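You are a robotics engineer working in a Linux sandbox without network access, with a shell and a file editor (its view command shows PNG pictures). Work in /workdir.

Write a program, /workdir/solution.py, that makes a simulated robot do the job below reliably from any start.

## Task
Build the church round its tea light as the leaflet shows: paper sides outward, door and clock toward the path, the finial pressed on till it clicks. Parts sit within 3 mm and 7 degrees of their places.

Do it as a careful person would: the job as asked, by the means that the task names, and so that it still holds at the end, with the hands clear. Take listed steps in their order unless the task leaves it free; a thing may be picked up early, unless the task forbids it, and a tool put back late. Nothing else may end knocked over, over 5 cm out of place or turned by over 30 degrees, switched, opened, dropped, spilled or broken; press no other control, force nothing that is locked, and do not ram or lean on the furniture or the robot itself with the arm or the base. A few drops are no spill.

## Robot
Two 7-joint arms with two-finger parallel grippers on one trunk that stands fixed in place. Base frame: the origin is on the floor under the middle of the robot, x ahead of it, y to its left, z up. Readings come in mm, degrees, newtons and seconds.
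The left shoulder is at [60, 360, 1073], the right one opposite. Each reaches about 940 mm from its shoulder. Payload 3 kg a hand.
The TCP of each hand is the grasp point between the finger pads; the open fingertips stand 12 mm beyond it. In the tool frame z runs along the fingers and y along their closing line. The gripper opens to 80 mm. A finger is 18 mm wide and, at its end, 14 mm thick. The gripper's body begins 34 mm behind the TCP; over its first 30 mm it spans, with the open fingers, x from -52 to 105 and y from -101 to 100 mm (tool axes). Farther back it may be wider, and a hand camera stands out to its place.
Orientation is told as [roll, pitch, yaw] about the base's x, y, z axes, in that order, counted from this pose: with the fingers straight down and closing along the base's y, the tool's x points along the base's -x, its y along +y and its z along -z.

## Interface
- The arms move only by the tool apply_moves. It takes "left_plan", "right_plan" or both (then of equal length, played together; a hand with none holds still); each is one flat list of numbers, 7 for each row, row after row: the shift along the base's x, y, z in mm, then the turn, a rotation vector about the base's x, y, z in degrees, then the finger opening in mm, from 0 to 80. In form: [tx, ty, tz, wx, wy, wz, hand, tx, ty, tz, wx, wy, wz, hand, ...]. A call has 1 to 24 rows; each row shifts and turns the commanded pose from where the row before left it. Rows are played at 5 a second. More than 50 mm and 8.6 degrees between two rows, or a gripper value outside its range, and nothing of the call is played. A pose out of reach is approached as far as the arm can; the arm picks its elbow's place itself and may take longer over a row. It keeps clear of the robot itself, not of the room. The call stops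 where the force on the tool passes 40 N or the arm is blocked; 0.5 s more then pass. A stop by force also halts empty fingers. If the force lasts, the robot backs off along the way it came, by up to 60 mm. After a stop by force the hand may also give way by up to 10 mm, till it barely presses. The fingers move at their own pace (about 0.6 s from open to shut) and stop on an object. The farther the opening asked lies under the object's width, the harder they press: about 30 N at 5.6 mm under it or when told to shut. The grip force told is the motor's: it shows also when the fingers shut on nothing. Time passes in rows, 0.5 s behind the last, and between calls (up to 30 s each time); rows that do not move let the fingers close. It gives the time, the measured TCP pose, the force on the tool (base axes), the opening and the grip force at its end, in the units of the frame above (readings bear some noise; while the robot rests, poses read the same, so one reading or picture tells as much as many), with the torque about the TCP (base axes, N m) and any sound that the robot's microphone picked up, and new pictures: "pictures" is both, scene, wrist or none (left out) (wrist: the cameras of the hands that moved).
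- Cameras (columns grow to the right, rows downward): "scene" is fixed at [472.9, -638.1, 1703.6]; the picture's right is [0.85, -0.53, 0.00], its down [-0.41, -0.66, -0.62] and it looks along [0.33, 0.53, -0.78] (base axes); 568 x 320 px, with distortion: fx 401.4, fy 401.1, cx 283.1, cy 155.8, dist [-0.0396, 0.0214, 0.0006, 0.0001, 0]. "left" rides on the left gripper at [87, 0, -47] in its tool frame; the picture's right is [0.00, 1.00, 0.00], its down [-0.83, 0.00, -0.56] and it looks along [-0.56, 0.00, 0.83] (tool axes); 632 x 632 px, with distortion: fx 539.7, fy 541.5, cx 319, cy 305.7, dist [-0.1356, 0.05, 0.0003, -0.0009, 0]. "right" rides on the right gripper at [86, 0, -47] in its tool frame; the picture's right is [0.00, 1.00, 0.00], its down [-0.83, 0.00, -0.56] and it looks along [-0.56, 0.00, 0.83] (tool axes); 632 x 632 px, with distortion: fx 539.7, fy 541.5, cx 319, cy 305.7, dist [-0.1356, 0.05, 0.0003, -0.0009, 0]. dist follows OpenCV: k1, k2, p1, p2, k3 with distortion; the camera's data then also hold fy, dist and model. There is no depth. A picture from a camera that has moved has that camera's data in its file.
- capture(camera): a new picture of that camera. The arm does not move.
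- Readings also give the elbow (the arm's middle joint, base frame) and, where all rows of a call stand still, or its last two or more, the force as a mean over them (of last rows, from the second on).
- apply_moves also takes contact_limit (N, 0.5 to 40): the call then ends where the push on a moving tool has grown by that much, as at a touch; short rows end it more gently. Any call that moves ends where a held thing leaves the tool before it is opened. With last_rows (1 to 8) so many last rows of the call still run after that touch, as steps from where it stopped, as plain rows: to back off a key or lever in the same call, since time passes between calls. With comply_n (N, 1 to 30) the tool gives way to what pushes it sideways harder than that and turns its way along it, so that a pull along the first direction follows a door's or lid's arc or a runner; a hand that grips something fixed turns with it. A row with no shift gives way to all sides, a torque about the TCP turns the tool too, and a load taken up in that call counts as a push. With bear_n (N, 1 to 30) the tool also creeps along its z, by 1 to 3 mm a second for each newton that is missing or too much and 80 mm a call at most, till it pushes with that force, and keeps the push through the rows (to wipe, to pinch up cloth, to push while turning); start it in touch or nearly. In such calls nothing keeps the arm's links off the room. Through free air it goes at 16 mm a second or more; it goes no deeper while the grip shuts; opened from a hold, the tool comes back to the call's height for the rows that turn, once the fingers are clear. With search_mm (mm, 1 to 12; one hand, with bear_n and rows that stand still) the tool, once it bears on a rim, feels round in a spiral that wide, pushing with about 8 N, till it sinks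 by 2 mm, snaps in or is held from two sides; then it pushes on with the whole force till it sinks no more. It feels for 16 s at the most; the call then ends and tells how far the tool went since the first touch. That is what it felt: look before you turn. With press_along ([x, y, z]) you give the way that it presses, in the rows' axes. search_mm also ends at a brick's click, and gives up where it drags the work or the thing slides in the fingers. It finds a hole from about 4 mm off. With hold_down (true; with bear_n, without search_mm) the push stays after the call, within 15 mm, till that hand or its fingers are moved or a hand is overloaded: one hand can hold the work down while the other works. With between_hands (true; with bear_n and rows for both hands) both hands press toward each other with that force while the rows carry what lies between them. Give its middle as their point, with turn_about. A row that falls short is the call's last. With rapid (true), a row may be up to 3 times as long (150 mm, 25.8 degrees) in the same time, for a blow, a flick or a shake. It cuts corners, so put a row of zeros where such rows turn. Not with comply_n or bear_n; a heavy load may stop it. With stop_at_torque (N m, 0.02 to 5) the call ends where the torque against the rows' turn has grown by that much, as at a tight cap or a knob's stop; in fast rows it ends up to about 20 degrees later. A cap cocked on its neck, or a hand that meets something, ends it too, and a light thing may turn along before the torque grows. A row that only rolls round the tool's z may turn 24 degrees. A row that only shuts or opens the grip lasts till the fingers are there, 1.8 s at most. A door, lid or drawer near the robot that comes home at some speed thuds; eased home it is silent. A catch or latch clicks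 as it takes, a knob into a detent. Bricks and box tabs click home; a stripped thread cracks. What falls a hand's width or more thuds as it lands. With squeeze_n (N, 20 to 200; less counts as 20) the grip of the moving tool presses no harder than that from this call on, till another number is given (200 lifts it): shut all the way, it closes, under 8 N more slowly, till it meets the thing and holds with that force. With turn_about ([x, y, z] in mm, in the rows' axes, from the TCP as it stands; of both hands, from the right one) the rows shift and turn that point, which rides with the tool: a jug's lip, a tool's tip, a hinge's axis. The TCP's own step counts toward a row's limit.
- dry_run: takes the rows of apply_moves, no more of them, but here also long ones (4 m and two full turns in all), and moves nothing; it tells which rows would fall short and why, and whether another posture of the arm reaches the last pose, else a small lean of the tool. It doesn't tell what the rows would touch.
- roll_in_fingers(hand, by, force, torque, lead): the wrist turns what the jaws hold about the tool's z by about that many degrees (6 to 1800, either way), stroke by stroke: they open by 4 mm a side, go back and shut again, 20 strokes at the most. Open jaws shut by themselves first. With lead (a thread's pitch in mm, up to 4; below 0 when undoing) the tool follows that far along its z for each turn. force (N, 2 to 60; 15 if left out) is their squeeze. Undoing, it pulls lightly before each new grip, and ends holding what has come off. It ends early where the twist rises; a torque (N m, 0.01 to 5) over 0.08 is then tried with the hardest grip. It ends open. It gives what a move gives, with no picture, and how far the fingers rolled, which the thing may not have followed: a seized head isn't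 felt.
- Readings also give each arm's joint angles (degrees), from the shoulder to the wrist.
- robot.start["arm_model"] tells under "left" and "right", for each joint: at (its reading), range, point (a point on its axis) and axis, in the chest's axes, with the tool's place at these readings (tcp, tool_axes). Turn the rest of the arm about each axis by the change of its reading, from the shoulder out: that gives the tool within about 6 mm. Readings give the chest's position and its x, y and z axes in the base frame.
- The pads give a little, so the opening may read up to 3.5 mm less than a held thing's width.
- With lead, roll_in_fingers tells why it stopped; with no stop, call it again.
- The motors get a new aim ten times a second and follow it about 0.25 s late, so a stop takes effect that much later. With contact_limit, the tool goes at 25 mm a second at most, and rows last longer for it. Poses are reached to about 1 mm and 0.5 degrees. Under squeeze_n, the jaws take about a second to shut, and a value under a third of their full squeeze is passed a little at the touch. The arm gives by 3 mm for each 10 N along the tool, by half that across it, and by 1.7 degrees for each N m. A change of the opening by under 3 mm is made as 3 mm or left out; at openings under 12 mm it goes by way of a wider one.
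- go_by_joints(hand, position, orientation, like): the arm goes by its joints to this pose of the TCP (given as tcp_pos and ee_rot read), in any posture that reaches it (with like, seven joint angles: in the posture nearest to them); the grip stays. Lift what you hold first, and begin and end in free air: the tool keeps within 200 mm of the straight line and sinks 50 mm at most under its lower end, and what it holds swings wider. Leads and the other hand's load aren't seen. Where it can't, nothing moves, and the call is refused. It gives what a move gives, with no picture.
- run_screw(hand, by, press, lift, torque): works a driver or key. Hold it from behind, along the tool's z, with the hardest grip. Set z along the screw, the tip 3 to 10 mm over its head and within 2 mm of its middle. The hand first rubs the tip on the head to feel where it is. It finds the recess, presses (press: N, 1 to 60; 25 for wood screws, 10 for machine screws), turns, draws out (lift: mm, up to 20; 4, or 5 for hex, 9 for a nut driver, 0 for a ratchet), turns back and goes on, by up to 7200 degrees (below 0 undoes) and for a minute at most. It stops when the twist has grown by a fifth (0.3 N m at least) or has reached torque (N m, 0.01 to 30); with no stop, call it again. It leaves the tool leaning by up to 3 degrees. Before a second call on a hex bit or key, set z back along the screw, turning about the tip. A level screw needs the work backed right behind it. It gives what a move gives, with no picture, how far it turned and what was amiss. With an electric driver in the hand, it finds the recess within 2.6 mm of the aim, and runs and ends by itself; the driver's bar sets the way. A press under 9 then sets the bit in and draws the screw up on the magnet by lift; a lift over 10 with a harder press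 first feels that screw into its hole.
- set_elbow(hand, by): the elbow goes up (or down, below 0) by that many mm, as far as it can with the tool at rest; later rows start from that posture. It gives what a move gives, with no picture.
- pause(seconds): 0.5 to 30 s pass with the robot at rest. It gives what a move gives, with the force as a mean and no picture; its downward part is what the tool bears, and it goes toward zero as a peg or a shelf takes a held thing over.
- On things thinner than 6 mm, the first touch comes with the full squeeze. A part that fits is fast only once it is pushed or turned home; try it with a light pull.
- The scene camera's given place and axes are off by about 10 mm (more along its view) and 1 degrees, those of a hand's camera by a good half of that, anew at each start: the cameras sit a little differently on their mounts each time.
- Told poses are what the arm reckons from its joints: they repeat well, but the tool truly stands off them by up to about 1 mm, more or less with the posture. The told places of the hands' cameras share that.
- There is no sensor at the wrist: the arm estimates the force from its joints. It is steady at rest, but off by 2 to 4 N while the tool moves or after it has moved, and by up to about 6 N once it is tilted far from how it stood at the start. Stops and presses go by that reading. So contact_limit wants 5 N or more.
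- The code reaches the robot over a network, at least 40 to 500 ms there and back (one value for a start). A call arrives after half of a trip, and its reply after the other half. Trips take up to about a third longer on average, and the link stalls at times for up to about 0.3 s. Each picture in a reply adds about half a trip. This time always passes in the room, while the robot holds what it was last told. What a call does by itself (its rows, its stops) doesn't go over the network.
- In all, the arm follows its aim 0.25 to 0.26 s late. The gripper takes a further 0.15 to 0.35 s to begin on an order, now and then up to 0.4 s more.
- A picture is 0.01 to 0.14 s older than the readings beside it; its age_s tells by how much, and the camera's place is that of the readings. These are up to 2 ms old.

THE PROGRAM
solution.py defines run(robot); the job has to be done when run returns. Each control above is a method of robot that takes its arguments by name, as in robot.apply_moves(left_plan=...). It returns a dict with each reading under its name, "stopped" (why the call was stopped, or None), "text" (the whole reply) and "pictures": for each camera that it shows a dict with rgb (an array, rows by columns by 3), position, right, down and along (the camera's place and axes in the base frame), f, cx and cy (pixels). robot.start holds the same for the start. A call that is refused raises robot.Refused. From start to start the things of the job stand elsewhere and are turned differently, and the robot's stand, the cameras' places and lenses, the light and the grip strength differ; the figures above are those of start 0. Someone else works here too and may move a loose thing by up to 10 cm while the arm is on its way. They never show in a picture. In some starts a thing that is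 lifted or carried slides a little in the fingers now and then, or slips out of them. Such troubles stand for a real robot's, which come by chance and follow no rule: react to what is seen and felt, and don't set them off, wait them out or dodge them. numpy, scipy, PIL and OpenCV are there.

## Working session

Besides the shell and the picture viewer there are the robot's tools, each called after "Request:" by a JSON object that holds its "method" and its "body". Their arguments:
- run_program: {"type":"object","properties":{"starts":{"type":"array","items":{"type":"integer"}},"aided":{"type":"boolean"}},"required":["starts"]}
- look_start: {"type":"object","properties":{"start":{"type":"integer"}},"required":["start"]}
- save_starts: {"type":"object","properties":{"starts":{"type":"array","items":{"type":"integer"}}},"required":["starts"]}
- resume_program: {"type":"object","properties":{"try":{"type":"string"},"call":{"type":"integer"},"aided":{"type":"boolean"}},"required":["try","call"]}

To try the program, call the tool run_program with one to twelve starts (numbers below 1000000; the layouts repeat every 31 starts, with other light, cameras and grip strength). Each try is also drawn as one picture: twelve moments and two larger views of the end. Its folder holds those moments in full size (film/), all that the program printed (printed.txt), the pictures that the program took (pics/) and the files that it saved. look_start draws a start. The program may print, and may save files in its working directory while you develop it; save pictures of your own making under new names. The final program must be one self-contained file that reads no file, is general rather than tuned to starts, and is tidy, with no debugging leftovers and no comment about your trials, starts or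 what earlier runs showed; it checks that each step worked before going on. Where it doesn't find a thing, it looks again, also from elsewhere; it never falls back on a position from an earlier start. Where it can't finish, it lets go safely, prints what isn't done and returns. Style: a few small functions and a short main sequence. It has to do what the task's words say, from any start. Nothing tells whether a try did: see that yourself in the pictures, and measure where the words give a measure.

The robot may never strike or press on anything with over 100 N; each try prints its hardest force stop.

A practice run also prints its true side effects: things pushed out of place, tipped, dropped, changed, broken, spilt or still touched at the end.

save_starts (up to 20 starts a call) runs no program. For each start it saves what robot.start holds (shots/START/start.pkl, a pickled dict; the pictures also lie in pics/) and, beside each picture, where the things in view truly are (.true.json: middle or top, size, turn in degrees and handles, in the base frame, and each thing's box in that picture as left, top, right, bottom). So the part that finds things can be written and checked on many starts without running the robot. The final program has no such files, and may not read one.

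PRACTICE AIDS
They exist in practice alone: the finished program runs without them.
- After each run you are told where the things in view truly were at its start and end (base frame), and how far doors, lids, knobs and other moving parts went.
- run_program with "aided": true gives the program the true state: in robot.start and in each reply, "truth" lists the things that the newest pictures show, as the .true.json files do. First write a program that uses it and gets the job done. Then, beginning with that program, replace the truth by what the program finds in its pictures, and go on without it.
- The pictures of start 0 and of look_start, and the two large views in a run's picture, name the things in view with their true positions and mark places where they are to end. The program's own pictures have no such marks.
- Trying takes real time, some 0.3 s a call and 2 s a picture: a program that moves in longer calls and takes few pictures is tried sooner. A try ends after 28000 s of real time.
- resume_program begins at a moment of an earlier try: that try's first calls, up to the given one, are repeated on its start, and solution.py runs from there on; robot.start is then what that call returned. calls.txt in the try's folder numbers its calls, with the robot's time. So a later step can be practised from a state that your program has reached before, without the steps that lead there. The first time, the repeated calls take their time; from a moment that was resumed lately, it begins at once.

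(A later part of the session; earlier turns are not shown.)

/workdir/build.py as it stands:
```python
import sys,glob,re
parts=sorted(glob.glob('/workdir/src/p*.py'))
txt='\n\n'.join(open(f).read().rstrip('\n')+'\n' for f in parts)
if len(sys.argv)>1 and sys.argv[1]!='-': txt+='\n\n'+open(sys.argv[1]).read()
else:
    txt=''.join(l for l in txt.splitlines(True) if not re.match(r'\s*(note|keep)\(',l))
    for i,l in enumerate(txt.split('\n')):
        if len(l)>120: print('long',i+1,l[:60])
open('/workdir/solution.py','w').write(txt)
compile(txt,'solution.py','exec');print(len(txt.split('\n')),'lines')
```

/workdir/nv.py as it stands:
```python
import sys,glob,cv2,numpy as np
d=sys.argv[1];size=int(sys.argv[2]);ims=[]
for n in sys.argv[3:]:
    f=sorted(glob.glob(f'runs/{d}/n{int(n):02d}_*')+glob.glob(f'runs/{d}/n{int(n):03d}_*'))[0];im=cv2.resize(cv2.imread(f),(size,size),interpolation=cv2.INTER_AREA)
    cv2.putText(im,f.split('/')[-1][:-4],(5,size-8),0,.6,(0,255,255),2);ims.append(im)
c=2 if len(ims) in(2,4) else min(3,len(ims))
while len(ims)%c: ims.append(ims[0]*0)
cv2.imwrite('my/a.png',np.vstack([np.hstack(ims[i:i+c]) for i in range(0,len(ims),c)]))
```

Request:
{"method": "run_program", "body": {"starts": [222,223,224,225,226,227,228,229,230,231], "aided": true}}

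```text
start 222: the program ran to its end; ended at 965 s after 618 calls; force stops 0; side effects: none; picture: runs/039_start222/film.png
truly, at the start (base frame, mm): church base middle [652.0, -32.0, 951.0], turned -90.0 degrees; battery tea light middle [561.0, -189.0, 928.0], turned 66.0 degrees; window wall middle [592.0, 180.0, 949.0], turned -83.0 degrees; window wall middle [633.0, 185.0, 949.0], turned -83.0 degrees; red door gable middle [675.0, 190.0, 975.0], turned -83.0 degrees; blue window gable middle [717.0, 195.0, 975.0], turned -83.0 degrees; church roof middle [780.0, -270.0, 955.0], turned 27.0 degrees; clock block middle [611.0, -252.0, 929.0], turned -55.0 degrees; belfry middle [663.0, -340.0, 934.0], turned 85.0 degrees; spire middle [870.0, -414.0, 941.0], turned 7.0 degrees; snowy tree middle [835.0, 270.0, 957.0], turned -42.0 degrees; snowy tree middle [754.0, 313.0, 957.0], turned 164.0 degrees; finial middle [728.0, -411.0, 919.0], turned 50.0 degrees; wall holder middle [654.0, 187.0, 919.0], turned -83.0 degrees; house ornament middle [552.0, 354.0, 919.0], turned -40.0 degrees; glitter tin middle [620.0, 422.0, 919.0], turned -45.0 degrees
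truly, at the end (base frame, mm): church base middle [652.0, -32.0, 951.0], turned -90.0 degrees; window wall middle [652.0, -80.0, 963.0], turned 0.0 degrees; red door gable middle [600.0, -32.0, 989.0], turned -90.0 degrees; church roof middle [652.0, -32.0, 1040.0], turned -90.0 degrees; clock block middle [627.0, -32.0, 1097.0], turned -90.0 degrees; belfry middle [627.0, -32.0, 1132.0], turned 0.0 degrees; spire middle [627.0, -33.0, 1179.0], turned 1.0 degrees; snowy tree middle [622.0, 66.0, 970.0], turned -54.0 degrees; snowy tree middle [622.0, -129.0, 970.0], turned -134.0 degrees; finial middle [627.0, -33.0, 1218.0], turned -142.0 degrees; red mailer front wall middle [325.0, 558.0, 911.0], turned to 0.0 degrees (shut 90.0, open 0.0); red mailer right front ear middle [410.0, 475.0, 911.0], turned to -0.0 degrees (shut 90.0, open 0.0); red mailer middle [387.0, 620.0, 911.0], turned -45.0 degrees; red mailer right outer wall middle [480.0, 526.0, 911.0], turned to -0.0 degrees (shut 90.0, open 0.0); red mailer left front ear middle [242.0, 643.0, 911.0], turned to -0.0 degrees (shut 90.0, open 0.0); red mailer right wall top middle [507.0, 500.0, 911.0], turned to 0.0 degrees (shut 90.0, open 0.0)
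truly, parts that move: red mailer right outer wall turns from 90 (shut) to 0 (open) degrees: -0 at the start, -0 to -0 on the way, -0 at the end; red mailer right wall top turns from 90 (shut) to 0 (open) degrees: 0 at the start, 0 to 0 on the way, 0 at the end; red mailer right inner wall turns from 90 (shut) to 0 (open) degrees: 0 at the start, 0 to 0 on the way, 0 at the end; red mailer front wall turns from 90 (shut) to 0 (open) degrees: 0 at the start, 0 to 0 on the way, 0 at the end; red mailer right front ear turns from 90 (shut) to 0 (open) degrees: -0 at the start, -0 to -0 on the way, -0 at the end; red mailer left front ear turns from 90 (shut) to 0 (open) degrees: -0 at the start, -0 to -0 on the way, -0 at the end

start 223: the program ran to its end; ended at 866 s after 574 calls; force stops 0; side effects: none; picture: runs/039_start223/film.png
truly, at the start (base frame, mm): church base middle [652.0, -32.0, 951.0], turned -90.0 degrees; battery tea light middle [900.0, -294.0, 928.0], turned -149.0 degrees; window wall middle [646.0, 192.0, 949.0], turned -97.0 degrees; window wall middle [687.0, 187.0, 949.0], turned -97.0 degrees; red door gable middle [729.0, 181.0, 975.0], turned -97.0 degrees; blue window gable middle [770.0, 176.0, 975.0], turned -97.0 degrees; church roof middle [716.0, -270.0, 955.0], turned -126.0 degrees; clock block middle [587.0, -275.0, 929.0], turned -82.0 degrees; belfry middle [578.0, -357.0, 934.0], turned -90.0 degrees; spire middle [651.0, -375.0, 941.0], turned -78.0 degrees; snowy tree middle [854.0, 235.0, 957.0], turned -166.0 degrees; snowy tree middle [788.0, 298.0, 957.0], turned 53.0 degrees; finial middle [802.0, -426.0, 919.0], turned 68.0 degrees; wall holder middle [708.0, 184.0, 919.0], turned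 -97.0 degrees; house ornament middle [551.0, 354.0, 919.0], turned -40.0 degrees
truly, at the end (base frame, mm): church base middle [652.0, -32.0, 951.0], turned -90.0 degrees; window wall middle [652.0, -80.0, 963.0], turned 0.0 degrees; red door gable middle [600.0, -32.0, 989.0], turned -90.0 degrees; church roof middle [652.0, -32.0, 1040.0], turned -90.0 degrees; clock block middle [627.0, -31.0, 1097.0], turned -90.0 degrees; belfry middle [627.0, -31.0, 1132.0], turned -180.0 degrees; spire middle [627.0, -31.0, 1179.0], turned 90.0 degrees; snowy tree middle [622.0, 67.0, 970.0], turned 102.0 degrees; snowy tree middle [622.0, -129.0, 970.0], turned 112.0 degrees; finial middle [627.0, -31.0, 1218.0], turned -146.0 degrees; red mailer front wall middle [325.0, 558.0, 911.0], turned to 0.0 degrees (shut 90.0, open 0.0); red mailer right front ear middle [409.0, 475.0, 911.0], turned to -0.0 degrees (shut 90.0, open 0.0); red mailer middle [387.0, 620.0, 911.0], turned -45.0 degrees; red mailer right outer wall middle [480.0, 527.0, 911.0], turned to -0.0 degrees (shut 90.0, open 0.0); red mailer right wall top middle [507.0, 500.0, 911.0], turned to 0.0 degrees (shut 90.0, open 0.0); red mailer back wall middle [449.0, 683.0, 911.0], turned to -0.0 degrees (shut 90.0, open 0.0)
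truly, parts that move: red mailer right front ear turns from 90 (shut) to 0 (open) degrees: -0 at the start, -0 to -0 on the way, -0 at the end; red mailer right inner wall turns from 90 (shut) to 0 (open) degrees: 0 at the start, 0 to 0 on the way, 0 at the end; red mailer front wall turns from 90 (shut) to 0 (open) degrees: 0 at the start, 0 to 0 on the way, 0 at the end; red mailer right wall top turns from 90 (shut) to 0 (open) degrees: 0 at the start, 0 to 0 on the way, 0 at the end; red mailer right outer wall turns from 90 (shut) to 0 (open) degrees: -0 at the start, -0 to -0 on the way, -0 at the end; red mailer back wall turns from 90 (shut) to 0 (open) degrees: -0 at the start, -0 to -0 on the way, -0 at the end

start 224: the program ran to its end; ended at 970 s after 548 calls; force stops 0; side effects: none; picture: runs/039_start224/film.png
truly, at the start (base frame, mm): church base middle [652.0, -32.0, 951.0], turned -90.0 degrees; battery tea light middle [587.0, -204.0, 928.0], turned -45.0 degrees; window wall middle [618.0, 196.0, 949.0], turned -75.0 degrees; window wall middle [659.0, 207.0, 949.0], turned -75.0 degrees; red door gable middle [699.0, 218.0, 975.0], turned -75.0 degrees; blue window gable middle [740.0, 229.0, 975.0], turned -75.0 degrees; church roof middle [705.0, -244.0, 955.0], turned -90.0 degrees; clock block middle [584.0, -307.0, 929.0], turned 31.0 degrees; belfry middle [874.0, -322.0, 934.0], turned 111.0 degrees; spire middle [673.0, -394.0, 941.0], turned -67.0 degrees; snowy tree middle [868.0, 304.0, 957.0], turned 39.0 degrees; snowy tree middle [790.0, 379.0, 957.0], turned 80.0 degrees; finial middle [752.0, -452.0, 919.0], turned -148.0 degrees; wall holder middle [679.0, 213.0, 919.0], turned -75.0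 degrees; house ornament middle [551.0, 354.0, 919.0], turned -40.0 degrees
truly, at the end (base frame, mm): church base middle [652.0, -32.0, 951.0], turned -90.0 degrees; window wall middle [652.0, -80.0, 963.0], turned 0.0 degrees; red door gable middle [600.0, -31.0, 989.0], turned -90.0 degrees; church roof middle [652.0, -32.0, 1040.0], turned -90.0 degrees; clock block middle [627.0, -32.0, 1097.0], turned -90.0 degrees; belfry middle [627.0, -31.0, 1132.0], turned -90.0 degrees; snowy tree middle [622.0, 66.0, 970.0], turned -66.0 degrees; snowy tree middle [622.0, -130.0, 970.0], turned 139.0 degrees
truly, parts that move: red mailer front wall turns from 90 (shut) to 0 (open) degrees: 0 at the start, 0 to 0 on the way, 0 at the end; red mailer right front ear turns from 90 (shut) to 0 (open) degrees: -0 at the start, -0 to -0 on the way, -0 at the end

start 225: the program ran to its end; ended at 1216 s after 639 calls; force stops 0; side effects: none; picture: runs/039_start225/film.png
truly, at the start (base frame, mm): church base middle [723.0, -32.0, 951.0], turned -90.0 degrees; battery tea light middle [648.0, -208.0, 928.0], turned -50.0 degrees; window wall middle [748.0, 191.0, 949.0], turned -79.0 degrees; window wall middle [789.0, 200.0, 949.0], turned -79.0 degrees; red door gable middle [830.0, 208.0, 975.0], turned -79.0 degrees; blue window gable middle [871.0, 216.0, 975.0], turned -79.0 degrees; church roof middle [772.0, -256.0, 955.0], turned -90.0 degrees; clock block middle [657.0, -316.0, 929.0], turned 38.0 degrees; belfry middle [787.0, -418.0, 934.0], turned -118.0 degrees; spire middle [702.0, -391.0, 941.0], turned 47.0 degrees; snowy tree middle [639.0, 262.0, 957.0], turned -145.0 degrees; snowy tree middle [880.0, 412.0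, 957.0], turned 119.0 degrees; finial middle [793.0, -495.0, 919.0], turned -60.0 degrees; wall holder middle [810.0, 204.0, 919.0], turned -79.0 degrees; house ornament middle [622.0, 354.0, 919.0], turned -40.0 degrees
truly, at the end (base frame, mm): church base middle [723.0, -32.0, 951.0], turned -90.0 degrees; window wall middle [722.0, -80.0, 963.0], turned 0.0 degrees; red door gable middle [670.0, -32.0, 989.0], turned -90.0 degrees; church roof middle [723.0, -32.0, 1040.0], turned -90.0 degrees; clock block middle [698.0, -32.0, 1097.0], turned -90.0 degrees; belfry middle [698.0, -32.0, 1132.0], turned 180.0 degrees; spire middle [698.0, -32.0, 1179.0], turned 0.0 degrees; snowy tree middle [692.0, -130.0, 970.0], turned -87.0 degrees; snowy tree middle [693.0, 66.0, 970.0], turned 15.0 degrees; finial middle [698.0, -32.0, 1218.0], turned -65.0 degrees; red mailer front wall middle [395.0, 558.0, 911.0], turned to 0.0 degrees (shut 90.0, open 0.0); red mailer right front ear middle [480.0, 475.0, 911.0], turned to -0.0 degrees (shut 90.0, open 0.0); red mailer middle [457.0, 620.0, 911.0], turned -45.0 degrees; red mailer right outer wall middle [551.0, 526.0, 911.0], turned to -0.0 degrees (shut 90.0, open 0.0)
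truly, parts that move: red mailer front wall turns from 90 (shut) to 0 (open) degrees: 0 at the start, 0 to 0 on the way, 0 at the end; red mailer right front ear turns from 90 (shut) to 0 (open) degrees: -0 at the start, -0 to -0 on the way, -0 at the end; red mailer right inner wall turns from 90 (shut) to 0 (open) degrees: 0 at the start, 0 to 0 on the way, 0 at the end; red mailer right wall top turns from 90 (shut) to 0 (open) degrees: 0 at the start, 0 to 0 on the way, 0 at the end; red mailer left front ear turns from 90 (shut) to 0 (open) degrees: -0 at the start, -0 to -0 on the way, -0 at the end; red mailer right outer wall turns from 90 (shut) to 0 (open) degrees: -0 at the start, -0 to -0 on the way, -0 at the end; red mailer right back ear turns from 90 (shut) to 0 (open) degrees: 0 at the start, 0 to 0 on the way, 0 at the end

start 226: the program ran to its end; ended at 945 s after 586 calls; force stops 0; side effects: none; picture: runs/039_start226/film.png
truly, at the start (base frame, mm): church base middle [711.0, -87.0, 951.0], turned -90.0 degrees; battery tea light middle [673.0, -431.0, 928.0], turned -32.0 degrees; window wall middle [633.0, 210.0, 949.0], turned -114.0 degrees; window wall middle [671.0, 193.0, 949.0], turned -114.0 degrees; red door gable middle [709.0, 176.0, 975.0], turned -114.0 degrees; blue window gable middle [748.0, 159.0, 975.0], turned -114.0 degrees; church roof middle [839.0, -319.0, 955.0], turned -48.0 degrees; clock block middle [909.0, -439.0, 929.0], turned -26.0 degrees; belfry middle [647.0, -284.0, 934.0], turned 15.0 degrees; spire middle [698.0, -359.0, 941.0], turned 5.0 degrees; snowy tree middle [854.0, 196.0, 957.0], turned -40.0 degrees; snowy tree middle [820.0, 298.0, 957.0], turned 29.0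 degrees; finial middle [592.0, -307.0, 919.0], turned 137.0 degrees; wall holder middle [690.0, 184.0, 919.0], turned -114.0 degrees; house ornament middle [587.0, 318.0, 919.0], turned -40.0 degrees; glitter tin middle [655.0, 387.0, 919.0], turned -45.0 degrees
truly, at the end (base frame, mm): church base middle [711.0, -87.0, 951.0], turned -90.0 degrees; window wall middle [711.0, -135.0, 963.0], turned 1.0 degrees; window wall middle [711.0, -39.0, 963.0], turned -180.0 degrees; red door gable middle [659.0, -87.0, 989.0], turned -90.0 degrees; church roof middle [711.0, -87.0, 1040.0], turned -90.0 degrees; clock block middle [686.0, -87.0, 1097.0], turned -89.0 degrees; belfry middle [686.0, -87.0, 1132.0], turned -89.0 degrees; spire middle [686.0, -87.0, 1179.0], turned -179.0 degrees; snowy tree middle [681.0, 11.0, 970.0], turned -127.0 degrees; snowy tree middle [682.0, -185.0, 970.0], turned 75.0 degrees; finial middle [686.0, -87.0, 1218.0], turned -57.0 degrees
truly, parts that move: red mailer right inner wall turns from 90 (shut) to 0 (open) degrees: 0 at the start, 0 to 0 on the way, 0 at the end; red mailer right front ear turns from 90 (shut) to 0 (open) degrees: -0 at the start, -0 to -0 on the way, -0 at the end; red mailer front wall turns from 90 (shut) to 0 (open) degrees: 0 at the start, 0 to 0 on the way, 0 at the end

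start 227: the program ran to its end; ended at 914 s after 521 calls; force stops 0; side effects: none; picture: runs/039_start227/film.png
truly, at the start (base frame, mm): church base middle [652.0, -32.0, 951.0], turned -90.0 degrees; battery tea light middle [568.0, -199.0, 928.0], turned -75.0 degrees; window wall middle [677.0, 170.0, 949.0], turned -64.0 degrees; window wall middle [715.0, 189.0, 949.0], turned -64.0 degrees; red door gable middle [753.0, 207.0, 975.0], turned -64.0 degrees; blue window gable middle [790.0, 225.0, 975.0], turned -64.0 degrees; church roof middle [742.0, -223.0, 955.0], turned -73.0 degrees; clock block middle [843.0, -432.0, 929.0], turned -59.0 degrees; belfry middle [639.0, -315.0, 934.0], turned -156.0 degrees; spire middle [862.0, -349.0, 941.0], turned -43.0 degrees; snowy tree middle [639.0, 302.0, 957.0], turned 86.0 degrees; snowy tree middle [788.0, 388.0, 957.0], turned -77.0 degrees; finial middle [572.0, -287.0, 919.0], turned -101.0 degrees; red mailer middle [387.0, 620.0, 911.0], turned -45.0 degrees; red mailer right outer wall middle [480.0, 527.0, 911.0], turned to -0.0 degrees (shut 90.0, open 0.0); red mailer front wall middle [325.0, 558.0, 911.0], turned to 0.0 degrees (shut 90.0, open 0.0)
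truly, at the end (base frame, mm): church base middle [652.0, -32.0, 951.0], turned -90.0 degrees; window wall middle [652.0, -80.0, 963.0], turned 0.0 degrees; red door gable middle [600.0, -32.0, 989.0], turned -90.0 degrees; church roof middle [652.0, -31.0, 1040.0], turned -90.0 degrees; clock block middle [627.0, -31.0, 1097.0], turned -90.0 degrees; belfry middle [627.0, -31.0, 1132.0], turned 90.0 degrees; spire middle [628.0, -31.0, 1179.0], turned 1.0 degrees; snowy tree middle [622.0, -129.0, 970.0], turned -34.0 degrees; snowy tree middle [622.0, 67.0, 970.0], turned 179.0 degrees; finial middle [628.0, -31.0, 1218.0], turned -150.0 degrees; red mailer front wall middle [325.0, 558.0, 911.0], turned to 0.0 degrees (shut 90.0, open 0.0); red mailer right front ear middle [409.0, 475.0, 911.0], turned to -0.0 degrees (shut 90.0, open 0.0); red mailer middle [387.0, 620.0, 911.0], turned -45.0 degrees; red mailer right outer wall middle [480.0, 527.0, 911.0], turned to -0.0 degrees (shut 90.0, open 0.0); red mailer left front ear middle [241.0, 643.0, 911.0], turned to -0.0 degrees (shut 90.0, open 0.0); red mailer right wall top middle [507.0, 500.0, 911.0], turned to 0.0 degrees (shut 90.0, open 0.0)
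truly, parts that move: red mailer right outer wall turns from 90 (shut) to 0 (open) degrees: -0 at the start, -0 to -0 on the way, -0 at the end; red mailer front wall turns from 90 (shut) to 0 (open) degrees: 0 at the start, 0 to 0 on the way, 0 at the end; red mailer right front ear turns from 90 (shut) to 0 (open) degrees: -0 at the start, -0 to -0 on the way, -0 at the end; red mailer right inner wall turns from 90 (shut) to 0 (open) degrees: 0 at the start, 0 to 0 on the way, 0 at the end; red mailer right wall top turns from 90 (shut) to 0 (open) degrees: 0 at the start, 0 to 0 on the way, 0 at the end; red mailer left front ear turns from 90 (shut) to 0 (open) degrees: -0 at the start, -0 to -0 on the way, -0 at the end

start 228: the program ran to its end; ended at 827 s after 528 calls; force stops 0; side effects: none; picture: runs/039_start228/film.png
truly, at the start (base frame, mm): church base middle [652.0, -32.0, 951.0], turned -90.0 degrees; battery tea light middle [858.0, -337.0, 928.0], turned -164.0 degrees; window wall middle [625.0, 217.0, 949.0], turned -117.0 degrees; window wall middle [662.0, 198.0, 949.0], turned -117.0 degrees; red door gable middle [700.0, 179.0, 975.0], turned -117.0 degrees; blue window gable middle [737.0, 159.0, 975.0], turned -117.0 degrees; church roof middle [737.0, -256.0, 955.0], turned -106.0 degrees; clock block middle [559.0, -187.0, 929.0], turned -171.0 degrees; belfry middle [575.0, -287.0, 934.0], turned -86.0 degrees; spire middle [667.0, -383.0, 941.0], turned -75.0 degrees; snowy tree middle [795.0, 242.0, 957.0], turned 136.0 degrees; snowy tree middle [877.0, 299.0, 957.0], turned -36.0 degrees; finial middle [831.0, -410.0, 919.0], turned -31.0 degrees; red mailer middle [387.0, 620.0, 911.0],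 turned -45.0 degrees; red mailer right outer wall middle [480.0, 526.0, 911.0], turned to -0.0 degrees (shut 90.0, open 0.0); red mailer front wall middle [325.0, 558.0, 911.0], turned to 0.0 degrees (shut 90.0, open 0.0)
truly, at the end (base frame, mm): church base middle [652.0, -32.0, 951.0], turned -90.0 degrees; window wall middle [652.0, -80.0, 963.0], turned 0.0 degrees; red door gable middle [600.0, -32.0, 989.0], turned -90.0 degrees; church roof middle [652.0, -32.0, 1040.0], turned -90.0 degrees; clock block middle [627.0, -32.0, 1097.0], turned -91.0 degrees; belfry middle [627.0, -32.0, 1132.0], turned -91.0 degrees; spire middle [627.0, -32.0, 1179.0], turned 89.0 degrees; snowy tree middle [622.0, -129.0, 970.0], turned -150.0 degrees; snowy tree middle [622.0, 66.0, 970.0], turned -142.0 degrees; finial middle [627.0, -32.0, 1218.0], turned -56.0 degrees; red mailer right front ear middle [410.0, 475.0, 911.0], turned to -0.0 degrees (shut 90.0, open 0.0); red mailer right outer wall middle [480.0, 526.0, 911.0], turned to -0.0 degrees (shut 90.0, open 0.0); red mailer right wall top middle [507.0, 500.0, 911.0], turned to 0.0 degrees (shut 90.0, open 0.0); red mailer back wall middle [449.0, 682.0, 911.0], turned to -0.0 degrees (shut 90.0, open 0.0); red mailer right inner wall middle [533.0, 474.0, 911.0], turned to 0.0 degrees (shut 90.0, open 0.0); red mailer right back ear middle [532.0, 597.0, 911.0], turned to 0.0 degrees (shut 90.0, open 0.0)
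truly, parts that move: red mailer right outer wall turns from 90 (shut) to 0 (open) degrees: -0 at the start, -0 to -0 on the way, -0 at the end; red mailer front wall turns from 90 (shut) to 0 (open) degrees: 0 at the start, 0 to 0 on the way, 0 at the end; red mailer right front ear turns from 90 (shut) to 0 (open) degrees: -0 at the start, -0 to -0 on the way, -0 at the end; red mailer right inner wall turns from 90 (shut) to 0 (open) degrees: 0 at the start, 0 to 0 on the way, 0 at the end; red mailer right wall top turns from 90 (shut) to 0 (open) degrees: 0 at the start, 0 to 0 on the way, 0 at the end; red mailer back wall turns from 90 (shut) to 0 (open) degrees: -0 at the start, -0 to -0 on the way, -0 at the end; red mailer right back ear turns from 90 (shut) to 0 (open) degrees: 0 at the start, 0 to 0 on the way, 0 at the end

start 229: the program ran to its end; ended at 838 s after 569 calls; force stops 0; side effects: none; picture: runs/039_start229/film.png
truly, at the start (base frame, mm): church base middle [652.0, -32.0, 951.0], turned -90.0 degrees; battery tea light middle [836.0, -348.0, 928.0], turned -127.0 degrees; window wall middle [618.0, 184.0, 949.0], turned -83.0 degrees; window wall middle [659.0, 189.0, 949.0], turned -83.0 degrees; red door gable middle [701.0, 194.0, 975.0], turned -83.0 degrees; blue window gable middle [743.0, 199.0, 975.0], turned -83.0 degrees; church roof middle [757.0, -225.0, 955.0], turned -76.0 degrees; clock block middle [608.0, -292.0, 929.0], turned -79.0 degrees; belfry middle [766.0, -454.0, 934.0], turned 13.0 degrees; spire middle [555.0, -206.0, 941.0], turned -157.0 degrees; snowy tree middle [812.0, 301.0, 957.0], turned -31.0 degrees; snowy tree middle [748.0, 364.0, 957.0], turned 126.0 degrees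; finial middle [687.0, -424.0, 919.0], turned -41.0 degrees; wall holder middle [680.0, 191.0, 919.0], turned -83.0 degrees; house ornament middle [551.0, 354.0, 919.0], turned -40.0 degrees; glitter tin middle [620.0, 422.0, 919.0], turned -45.0 degrees
truly, at the end (base frame, mm): church base middle [652.0, -32.0, 951.0], turned -90.0 degrees; window wall middle [652.0, -80.0, 963.0], turned 0.0 degrees; red door gable middle [600.0, -32.0, 989.0], turned -90.0 degrees; church roof middle [652.0, -32.0, 1040.0], turned -90.0 degrees; clock block middle [627.0, -32.0, 1097.0], turned -90.0 degrees; belfry middle [626.0, -31.0, 1132.0], turned 180.0 degrees; spire middle [626.0, -32.0, 1179.0], turned -180.0 degrees; snowy tree middle [622.0, 67.0, 970.0], turned -135.0 degrees; snowy tree middle [622.0, -129.0, 970.0], turned -175.0 degrees; finial middle [626.0, -32.0, 1218.0], turned -153.0 degrees; red mailer right wall top middle [507.0, 500.0, 911.0], turned to 0.0 degrees (shut 90.0, open 0.0); red mailer right inner wall middle [533.0, 474.0, 911.0], turned to 0.0 degrees (shut 90.0, open 0.0)
truly, parts that move: red mailer right wall top turns from 90 (shut) to 0 (open) degrees: 0 at the start, 0 to 0 on the way, 0 at the end; red mailer right inner wall turns from 90 (shut) to 0 (open) degrees: 0 at the start, 0 to 0 on the way, 0 at the end; red mailer front wall turns from 90 (shut) to 0 (open) degrees: 0 at the start, 0 to 0 on the way, 0 at the end; red mailer right front ear turns from 90 (shut) to 0 (open) degrees: -0 at the start, -0 to -0 on the way, -0 at the end; red mailer right outer wall turns from 90 (shut) to 0 (open) degrees: -0 at the start, -0 to -0 on the way, -0 at the end

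start 230: the program ran to its end; ended at 817 s after 523 calls; force stops 0; side effects: none; picture: runs/039_start230/film.png
truly, at the start (base frame, mm): church base middle [652.0, -32.0, 951.0], turned -90.0 degrees; battery tea light middle [561.0, -219.0, 928.0], turned -128.0 degrees; window wall middle [632.0, 207.0, 949.0], turned -104.0 degrees; window wall middle [673.0, 197.0, 949.0], turned -104.0 degrees; red door gable middle [714.0, 187.0, 975.0], turned -104.0 degrees; blue window gable middle [755.0, 177.0, 975.0], turned -104.0 degrees; church roof middle [738.0, -244.0, 955.0], turned -67.0 degrees; clock block middle [851.0, -368.0, 929.0], turned -137.0 degrees; belfry middle [608.0, -326.0, 934.0], turned 135.0 degrees; spire middle [678.0, -398.0, 941.0], turned -55.0 degrees; snowy tree middle [658.0, 355.0, 957.0], turned 162.0 degrees; snowy tree middle [848.0, 230.0, 957.0], turned 119.0 degrees; finial middle [760.0, -417.0, 919.0], turned 30.0 degrees; wall holder middle [694.0, 192.0, 919.0], turned -104.0 degrees; house ornament middle [551.0, 354.0, 919.0], turned -40.0 degrees; glitter tin middle [620.0, 422.0, 919.0], turned -45.0 degrees
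truly, at the end (base frame, mm): church base middle [651.0, -31.0, 951.0], turned -90.0 degrees; window wall middle [652.0, -80.0, 963.0], turned 0.0 degrees; red door gable middle [599.0, -32.0, 989.0], turned -90.0 degrees; church roof middle [652.0, -32.0, 1040.0], turned -90.0 degrees; clock block middle [627.0, -31.0, 1097.0], turned -89.0 degrees; belfry middle [626.0, -31.0, 1132.0], turned 1.0 degrees; spire middle [627.0, -31.0, 1179.0], turned 91.0 degrees; snowy tree middle [622.0, -129.0, 970.0], turned 42.0 degrees; snowy tree middle [621.0, 67.0, 970.0], turned 30.0 degrees; finial middle [627.0, -31.0, 1218.0], turned -47.0 degrees; red mailer front wall middle [325.0, 558.0, 911.0], turned to 0.0 degrees (shut 90.0, open 0.0); red mailer right front ear middle [409.0, 475.0, 911.0], turned to -0.0 degrees (shut 90.0, open 0.0); red mailer middle [387.0, 620.0, 911.0], turned -45.0 degrees; red mailer right outer wall middle [480.0, 527.0, 911.0], turned to -0.0 degrees (shut 90.0, open 0.0); red mailer right wall top middle [507.0, 500.0, 911.0], turned to 0.0 degrees (shut 90.0, open 0.0); red mailer back wall middle [449.0, 683.0, 911.0], turned to -0.0 degrees (shut 90.0, open 0.0)
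truly, parts that move: red mailer front wall turns from 90 (shut) to 0 (open) degrees: 0 at the start, 0 to 0 on the way, 0 at the end; red mailer right front ear turns from 90 (shut) to 0 (open) degrees: -0 at the start, -0 to -0 on the way, -0 at the end; red mailer right inner wall turns from 90 (shut) to 0 (open) degrees: 0 at the start, 0 to 0 on the way, 0 at the end; red mailer right wall top turns from 90 (shut) to 0 (open) degrees: 0 at the start, 0 to 0 on the way, 0 at the end; red mailer right outer wall turns from 90 (shut) to 0 (open) degrees: -0 at the start, -0 to -0 on the way, -0 at the end; red mailer back wall turns from 90 (shut) to 0 (open) degrees: -0 at the start, -0 to -0 on the way, -0 at the end

start 231: the program ran to its end; ended at 813 s after 532 calls; force stops 0; side effects: none; picture: runs/039_start231/film.png
truly, at the start (base frame, mm): church base middle [652.0, -32.0, 951.0], turned -90.0 degrees; battery tea light middle [577.0, -199.0, 928.0], turned -41.0 degrees; window wall middle [589.0, 178.0, 949.0], turned -90.0 degrees; window wall middle [631.0, 178.0, 949.0], turned -90.0 degrees; red door gable middle [673.0, 178.0, 975.0], turned -90.0 degrees; blue window gable middle [715.0, 178.0, 975.0], turned -90.0 degrees; church roof middle [705.0, -244.0, 955.0], turned -90.0 degrees; clock block middle [622.0, -336.0, 929.0], turned -135.0 degrees; belfry middle [879.0, -309.0, 934.0], turned 73.0 degrees; spire middle [778.0, -453.0, 941.0], turned -109.0 degrees; snowy tree middle [891.0, 270.0, 957.0], turned -126.0 degrees; snowy tree middle [811.0, 277.0, 957.0], turned 140.0 degrees; finial middle [775.0, -153.0, 919.0], turned -50.0 degrees; wall holder middle [652.0, 178.0, 919.0], turned -90.0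 degrees; house ornament middle [552.0, 354.0, 919.0], turned -40.0 degrees
truly, at the end (base frame, mm): church base middle [652.0, -32.0, 951.0], turned -90.0 degrees; window wall middle [652.0, -80.0, 963.0], turned 0.0 degrees; red door gable middle [600.0, -32.0, 989.0], turned -90.0 degrees; church roof middle [652.0, -32.0, 1040.0], turned -90.0 degrees; clock block middle [628.0, -32.0, 1097.0], turned -90.0 degrees; belfry middle [627.0, -31.0, 1132.0], turned 0.0 degrees; spire middle [627.0, -31.0, 1179.0], turned -91.0 degrees; snowy tree middle [622.0, 66.0, 970.0], turned 128.0 degrees; snowy tree middle [621.0, -130.0, 970.0], turned -162.0 degrees; finial middle [627.0, -31.0, 1218.0], turned -43.0 degrees; red mailer right outer wall middle [480.0, 526.0, 911.0], turned to -0.0 degrees (shut 90.0, open 0.0); red mailer right wall top middle [507.0, 500.0, 911.0], turned to 0.0 degrees (shut 90.0, open 0.0); red mailer right inner wall middle [533.0, 474.0, 911.0], turned to 0.0 degrees (shut 90.0, open 0.0); red mailer right back ear middle [532.0, 597.0, 911.0], turned to 0.0 degrees (shut 90.0, open 0.0)
truly, parts that move: red mailer right inner wall turns from 90 (shut) to 0 (open) degrees: 0 at the start, 0 to 0 on the way, 0 at the end; red mailer right outer wall turns from 90 (shut) to 0 (open) degrees: -0 at the start, -0 to -0 on the way, -0 at the end; red mailer right wall top turns from 90 (shut) to 0 (open) degrees: 0 at the start, 0 to 0 on the way, 0 at the end; red mailer front wall turns from 90 (shut) to 0 (open) degrees: 0 at the start, 0 to 0 on the way, 0 at the end; red mailer right back ear turns from 90 (shut) to 0 (open) degrees: 0 at the start, 0 to 0 on the way, 0 at the end
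```

```bash
cd /workdir && python3 sm.py 039 2>&1 | head -150
```

```text
039_start222:
  tea light@48l0|M battery tea light [572 -217 928] t0@56|!56 the tea light is not where it was|r.91|c19:.87 t0 [571 -216 909] >85l0
  finial@409r60|rim 0.41 7.3|rim 0.19 6.6 snap
  second tree@522l35|!541 slip|r.69|c73:.68 t71 [824 250 919] >568l35 cpu110
039_start223:
  roof@249r0|M church roof [811 -276 955] t0@258|!258 the roof is not where it was|r.91|c44:.89 t0 [810 -274 910] >288r0 snap cpu100
039_start224: snap cpu71
039_start225:
  second wall@145l30 via >187l30
  blue gable@225l38 via >262l30 snap cpu83
039_start226: snap
  first tree@442l35 via >478r35 cpu78
039_start227: snap cpu72
039_start228: snap cpu78
039_start229:
  finial@385r60|rim 0.38 6.8|rim 0.81 6.9 snap cpu80
039_start230: snap cpu76
039_start231: snap cpu74
```

```bash
cd /workdir && cat sm.py; d=$(ls -d */039_start224 039_start224 2>/dev/null | head -1); echo $d; ls $d | head -20; ls $d/film; tail -30 $d/printed.txt
```

```text
import sys,glob,re
# short summary of logs: only the unusual lines
for d in sorted(glob.glob(f'/workdir/runs/{sys.argv[1]}*')):
    if len(sys.argv)>2 and d.split('start')[-1] not in sys.argv[2:]: continue
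    out=d.split('/')[-1]+':';cur='';said=None;rum=0
    for l in open(d+'/log.txt'):
        l=re.sub(r' +',' ',l.rstrip()).replace('[ ','[').replace(' ]',']').replace(' window','')
        w=l.split()
        if not w: continue
        if w[0].isdigit() and w[1] in('closer','rummage'): w=w[1:]
        if w[0]=='plan':
            cur=' '.join(w[1:-5])+'@'+w[-5]+w[-4]+w[-2][:-2]+' via'*(w[-1]=='True')
            if w[-1]=='True' or said and said.split('@')[0]==cur.split('@')[0]: out+=(' >'+cur.split('@')[1] if said and said.split('@')[0]==cur.split('@')[0] else f'\n  {cur}');said=cur
            continue
        odd=w[0] in('TROUBLE','replan','SLID','OFF','MOVED','REACH','CRASH','Not','rim','refused','seek','File','gone','closer','rummage') or 'Error' in l
        if w[0]=='cpu': out+=' cpu'+w[1]
        if w[0]=='HEARD' and 'snap' in l: out+=' snap'
        if odd:
            if said!=cur: out+='\n  '+cur;said=cur
            if w[0]=='TROUBLE': l='!'+re.sub(r'^TROUBLE [a-z ]*','',l).replace('it slipped out of the fingers','slip')
            if w[0]=='MOVED': l=re.sub(r'\[.*?\] ','',l,count=1).replace('MOVED','M').replace('.','').replace(' call ','@')
            if w[0]=='rummage': l='r'+w[1][1:]
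            if w[0]=='closer': l=f'c{l.split()[0]}:{w[1][1:]} t{float(w[2]):.0f} '+re.sub(r'\.\d*','',' '.join(w[3:]))
            out+='|'+l.strip()[:100 if w[0]!='Not' else 200].replace('tilt ','t')
    print('\n'.join(x[:520] for x in out.split('\n')))
runs/039_start224
calls.txt
film
film.png
kept.pkl
log.txt
moves.txt
n000_base_base.jpg
n001_cal_base.jpg
n002_cal_base.jpg
n003_cal_base.jpg
n004_cal_base.jpg
n005_tips_tips.jpg
n006_tips_tips.jpg
n007_tips_tips.jpg
n008_tips_tips.jpg
n009_cal_base.jpg
n010_cal_base.jpg
n011_cal_base.jpg
n012_cal_base.jpg
n013_tips_tips.jpg
00_0s.png
01_38s.png
02_77s.png
03_101s.png
04_164s.png
05_230s.png
06_319s.png
07_443s.png
08_607s.png
09_710s.png
10_831s.png
11_970s.png
```

View /workdir/runs/039_start224/film.png

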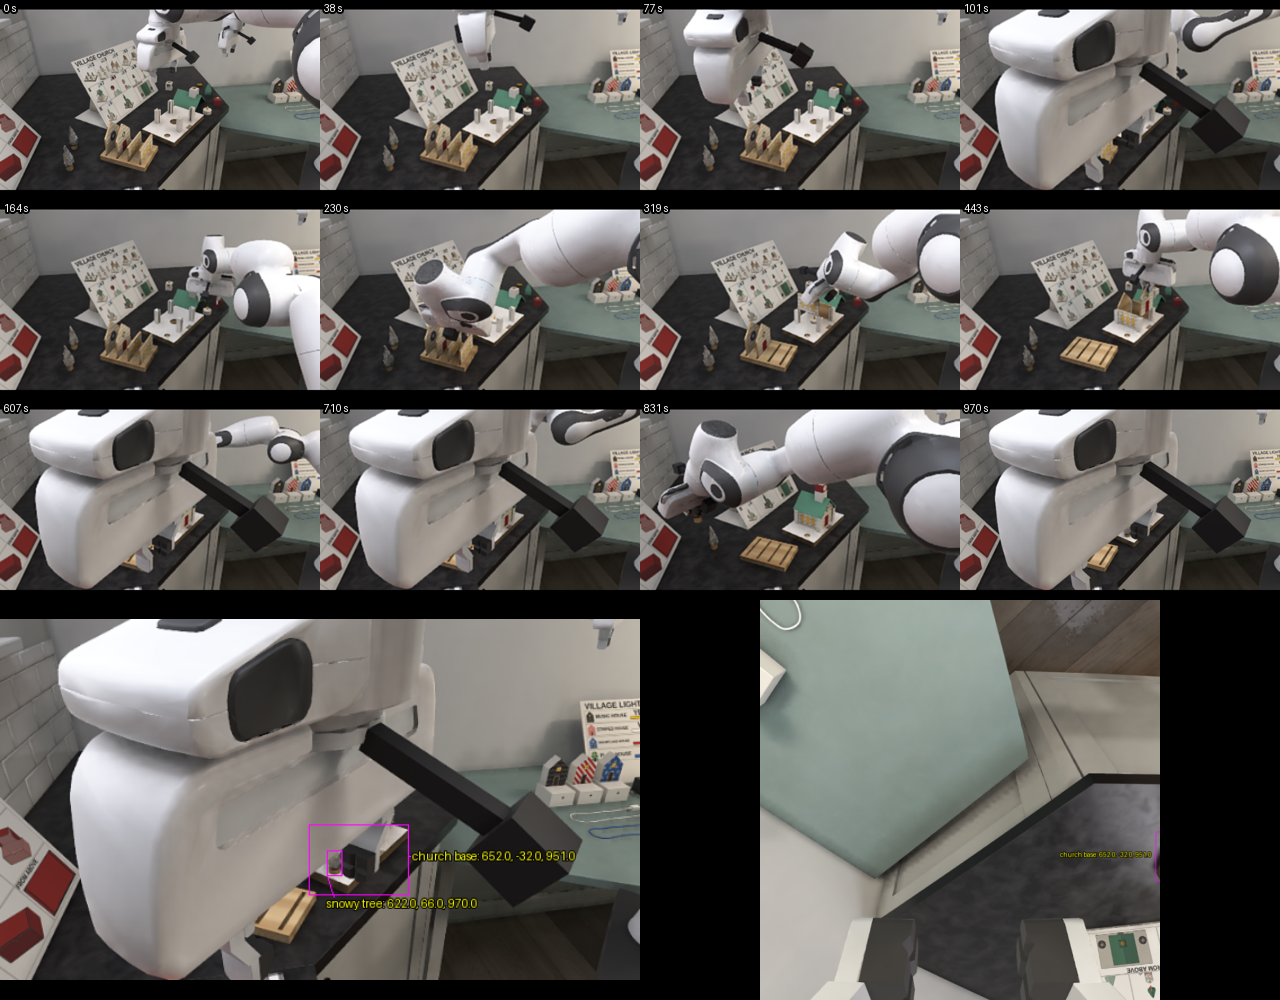

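```bash
cd /workdir && tail -70 runs/039_start224/log.txt | cut -c1-160
```

```text
  38 measure 0.85 0.44 [0.3 0.3] 
plan roof 248 r 0.0 0.0 False
  39 measure 0.91 0.84 [1.1 0.2] 
   grip 33.7 
  40 hold 0.85 [-0.2  0.   0.2] 
  41 measure 1.0 0.0 [1.  0.1] 
   mouth 8.0 0.4 
   down 0.43 5.6 False 
  42 measure 0.94 0.0 [0.4 0.3] 
  43 measure 0.94 0.0 [0.4 0.3] 
  44 measure 0.91 0.66 [0.6 0.4] 
plan clock block 290 r 0.0 0.0 False
  45 measure 0.95 0.86 [0.7 0.1] 
   grip 33.7 
  46 hold 0.63 [-0.2 -0.5 -0.1] 
  47 measure 0.9 0.04 [0.2 0.3] 
   mouth 7.0 -0.4 
   down -0.74 4.0 False 
  48 measure 0.91 0.83 [0.4 0.1] 
plan belfry 323 r 0.07 15.0 False
  49 measure 0.87 0.85 [1.8 0.6] 
   grip 33.3 
  50 hold 0.69 [-0.3  0.   0.3] 
  51 measure 0.89 0.74 [0.5 0. ] 
   mouth 8.0 1.3 
   down 0.3 6.4 False 
  52 measure 0.78 0.74 [0.6 0.6] 
plan spire 359 r 0.33 30.0 False
  53 measure 0.95 0.85 [0.6 0. ] 
   grip 33.7 
  54 hold 0.95 [-0.   0.5  0.1] 
  55 measure 0.91 0.83 [0.5 0.3] 
   mouth 7.0 1.9 
   down 0.12 4.4 False 
  56 measure 0.97 0.84 [0.6 0. ] 
plan finial 397 r 2.84 60.0 False
  57 measure 0.89 0.79 [1.7 2.7] 
   grip 17.3 
  58 hold 0.88 [ 0.6 -0.5  0.1] 
  59 measure 0.93 0.22 [0.7 0. ] 
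   mouth 7.0 0.3 
   down 0.71 2.5 False 
   press 3.01 3.4 0.0 
   press 2.71 4.3 0.0 
   press 2.61 6.3 0.0 
   press 2.51 6.9 0.0 
   press 2.41 9.0 0.0 
   press 2.31 11.6 0.0 
  HEARD snap 440
   press 1.41 11.6 1.0 
  60 measure 0.64 0.59 [0.2 0.6] 
plan first tree 444 l 0.45 35.0 False
  61 tree 0.62 [1.2 0.1] 
   grip 34.3 
  63 measure 0.77 0.0 [1.3 0.2] 
   mouth 7.0 0.7 
   down -0.1 5.2 False 
  64 measure 0.6 0.69 [0.3 0.3] 
plan second tree 488 l 0.57 35.0 False
  65 tree 0.69 [2.4 0.1] 
   grip 34.3 
  67 measure 1.0 0.05 [0.5 0.2] 
   mouth 7.0 0.3 
   down -0.21 6.7 False 
  68 measure 0.59 0.27 [0.1 0.9] 
  69 measure 0.59 0.27 [0.1 0.9] 
  70 measure 0.62 0.82 [2.  0.1] 
  71 measure 0.88 0.64 [0.8 0.1] 
  72 measure 0.57 0.85 [0.5 0. ] 
cpu 71
```

```bash
cd /workdir && python3 nv.py runs/039_start224 420 70 71 72 && wc -l src/*.py && python3 build.py && wc -l solution.py
```

```text
Traceback (most recent call last):
  File "/workdir/nv.py", line 4, in <module>
    f=sorted(glob.glob(f'runs/{d}/n{int(n):02d}_*')+glob.glob(f'runs/{d}/n{int(n):03d}_*'))[0];im=cv2.resize(cv2.imread(f),(size,size),interpolation=cv2.INTER_AREA)
      ~~~~~~~~~~~~~~~~~~~~~~~~~~~~~~~~~~~~~~~~~~~~~~~~~~~~~~~~~~~~~~~~~~~~~~~~~~~~~~~~~~~~~^^^
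IndexError: list index out of range
```

View /workdir/my/a.png

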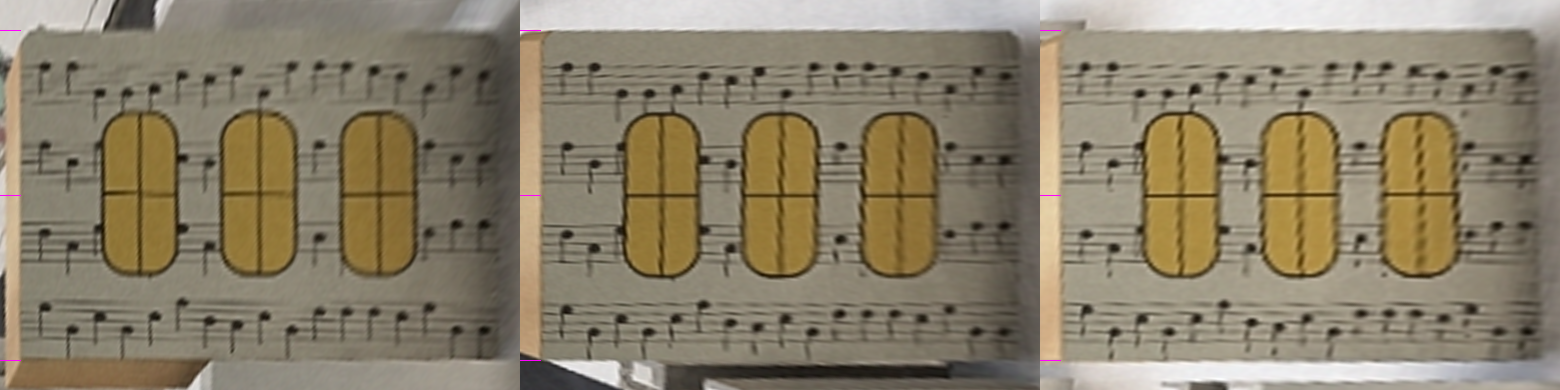

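```bash
cd /workdir && python3 nv.py 039_start224 420 70 71 72 && wc -l src/*.py && python3 build.py && wc -l solution.py; grep -n "WALL" solution.py | head -30
```

```text
  209 src/p1_geom.py
   83 src/p2_kit.py
  214 src/p3_view.py
  180 src/p4_find.py
  187 src/p5_arm.py
  112 src/p6_plan.py
  464 src/p7_bench.py
  290 src/p8_carry.py
  104 src/p9_main.py
 1843 total
1833 lines
1832 solution.py
260:WALL = wall_shape(OBLONG, [box((x - 7, x + 7), PAPER, (18, 48), "gold") for x in (-24, 0, 24)])
1027:        self.flat = shape in (WALL, BLUE_GABLE, DOOR_GABLE)
1052:        return self.grips + (corner_grips(OBLONG if self.shape is WALL else GABLE) if self.flat and lean(T) > 8 else [])
1070:        Thing("first window wall", WALL, 1, wall, pose((48, 0, 20), yaw=90), 62, tips=(-90, 90)),
1071:        Thing("second window wall", WALL, 1, wall, pose((-48, 0, 20), yaw=-90), 62, tips=(-90, 90)),
1111:            return HOLDER.bearing([(WALL, pose((0, y, 6))) for y in SLOTS])
1398:    order = [HOLDER, WALL, DOOR_GABLE, BLUE_GABLE, ROOF, SPIRE, BELFRY, TEA_LIGHT, FINIAL, CLOCK, TREE]
1481:        rest = thing.laid(pose(pitch=tip)) @ pose((0, 0, 16 * (tip != 0 and thing.shape is not WALL)))
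```

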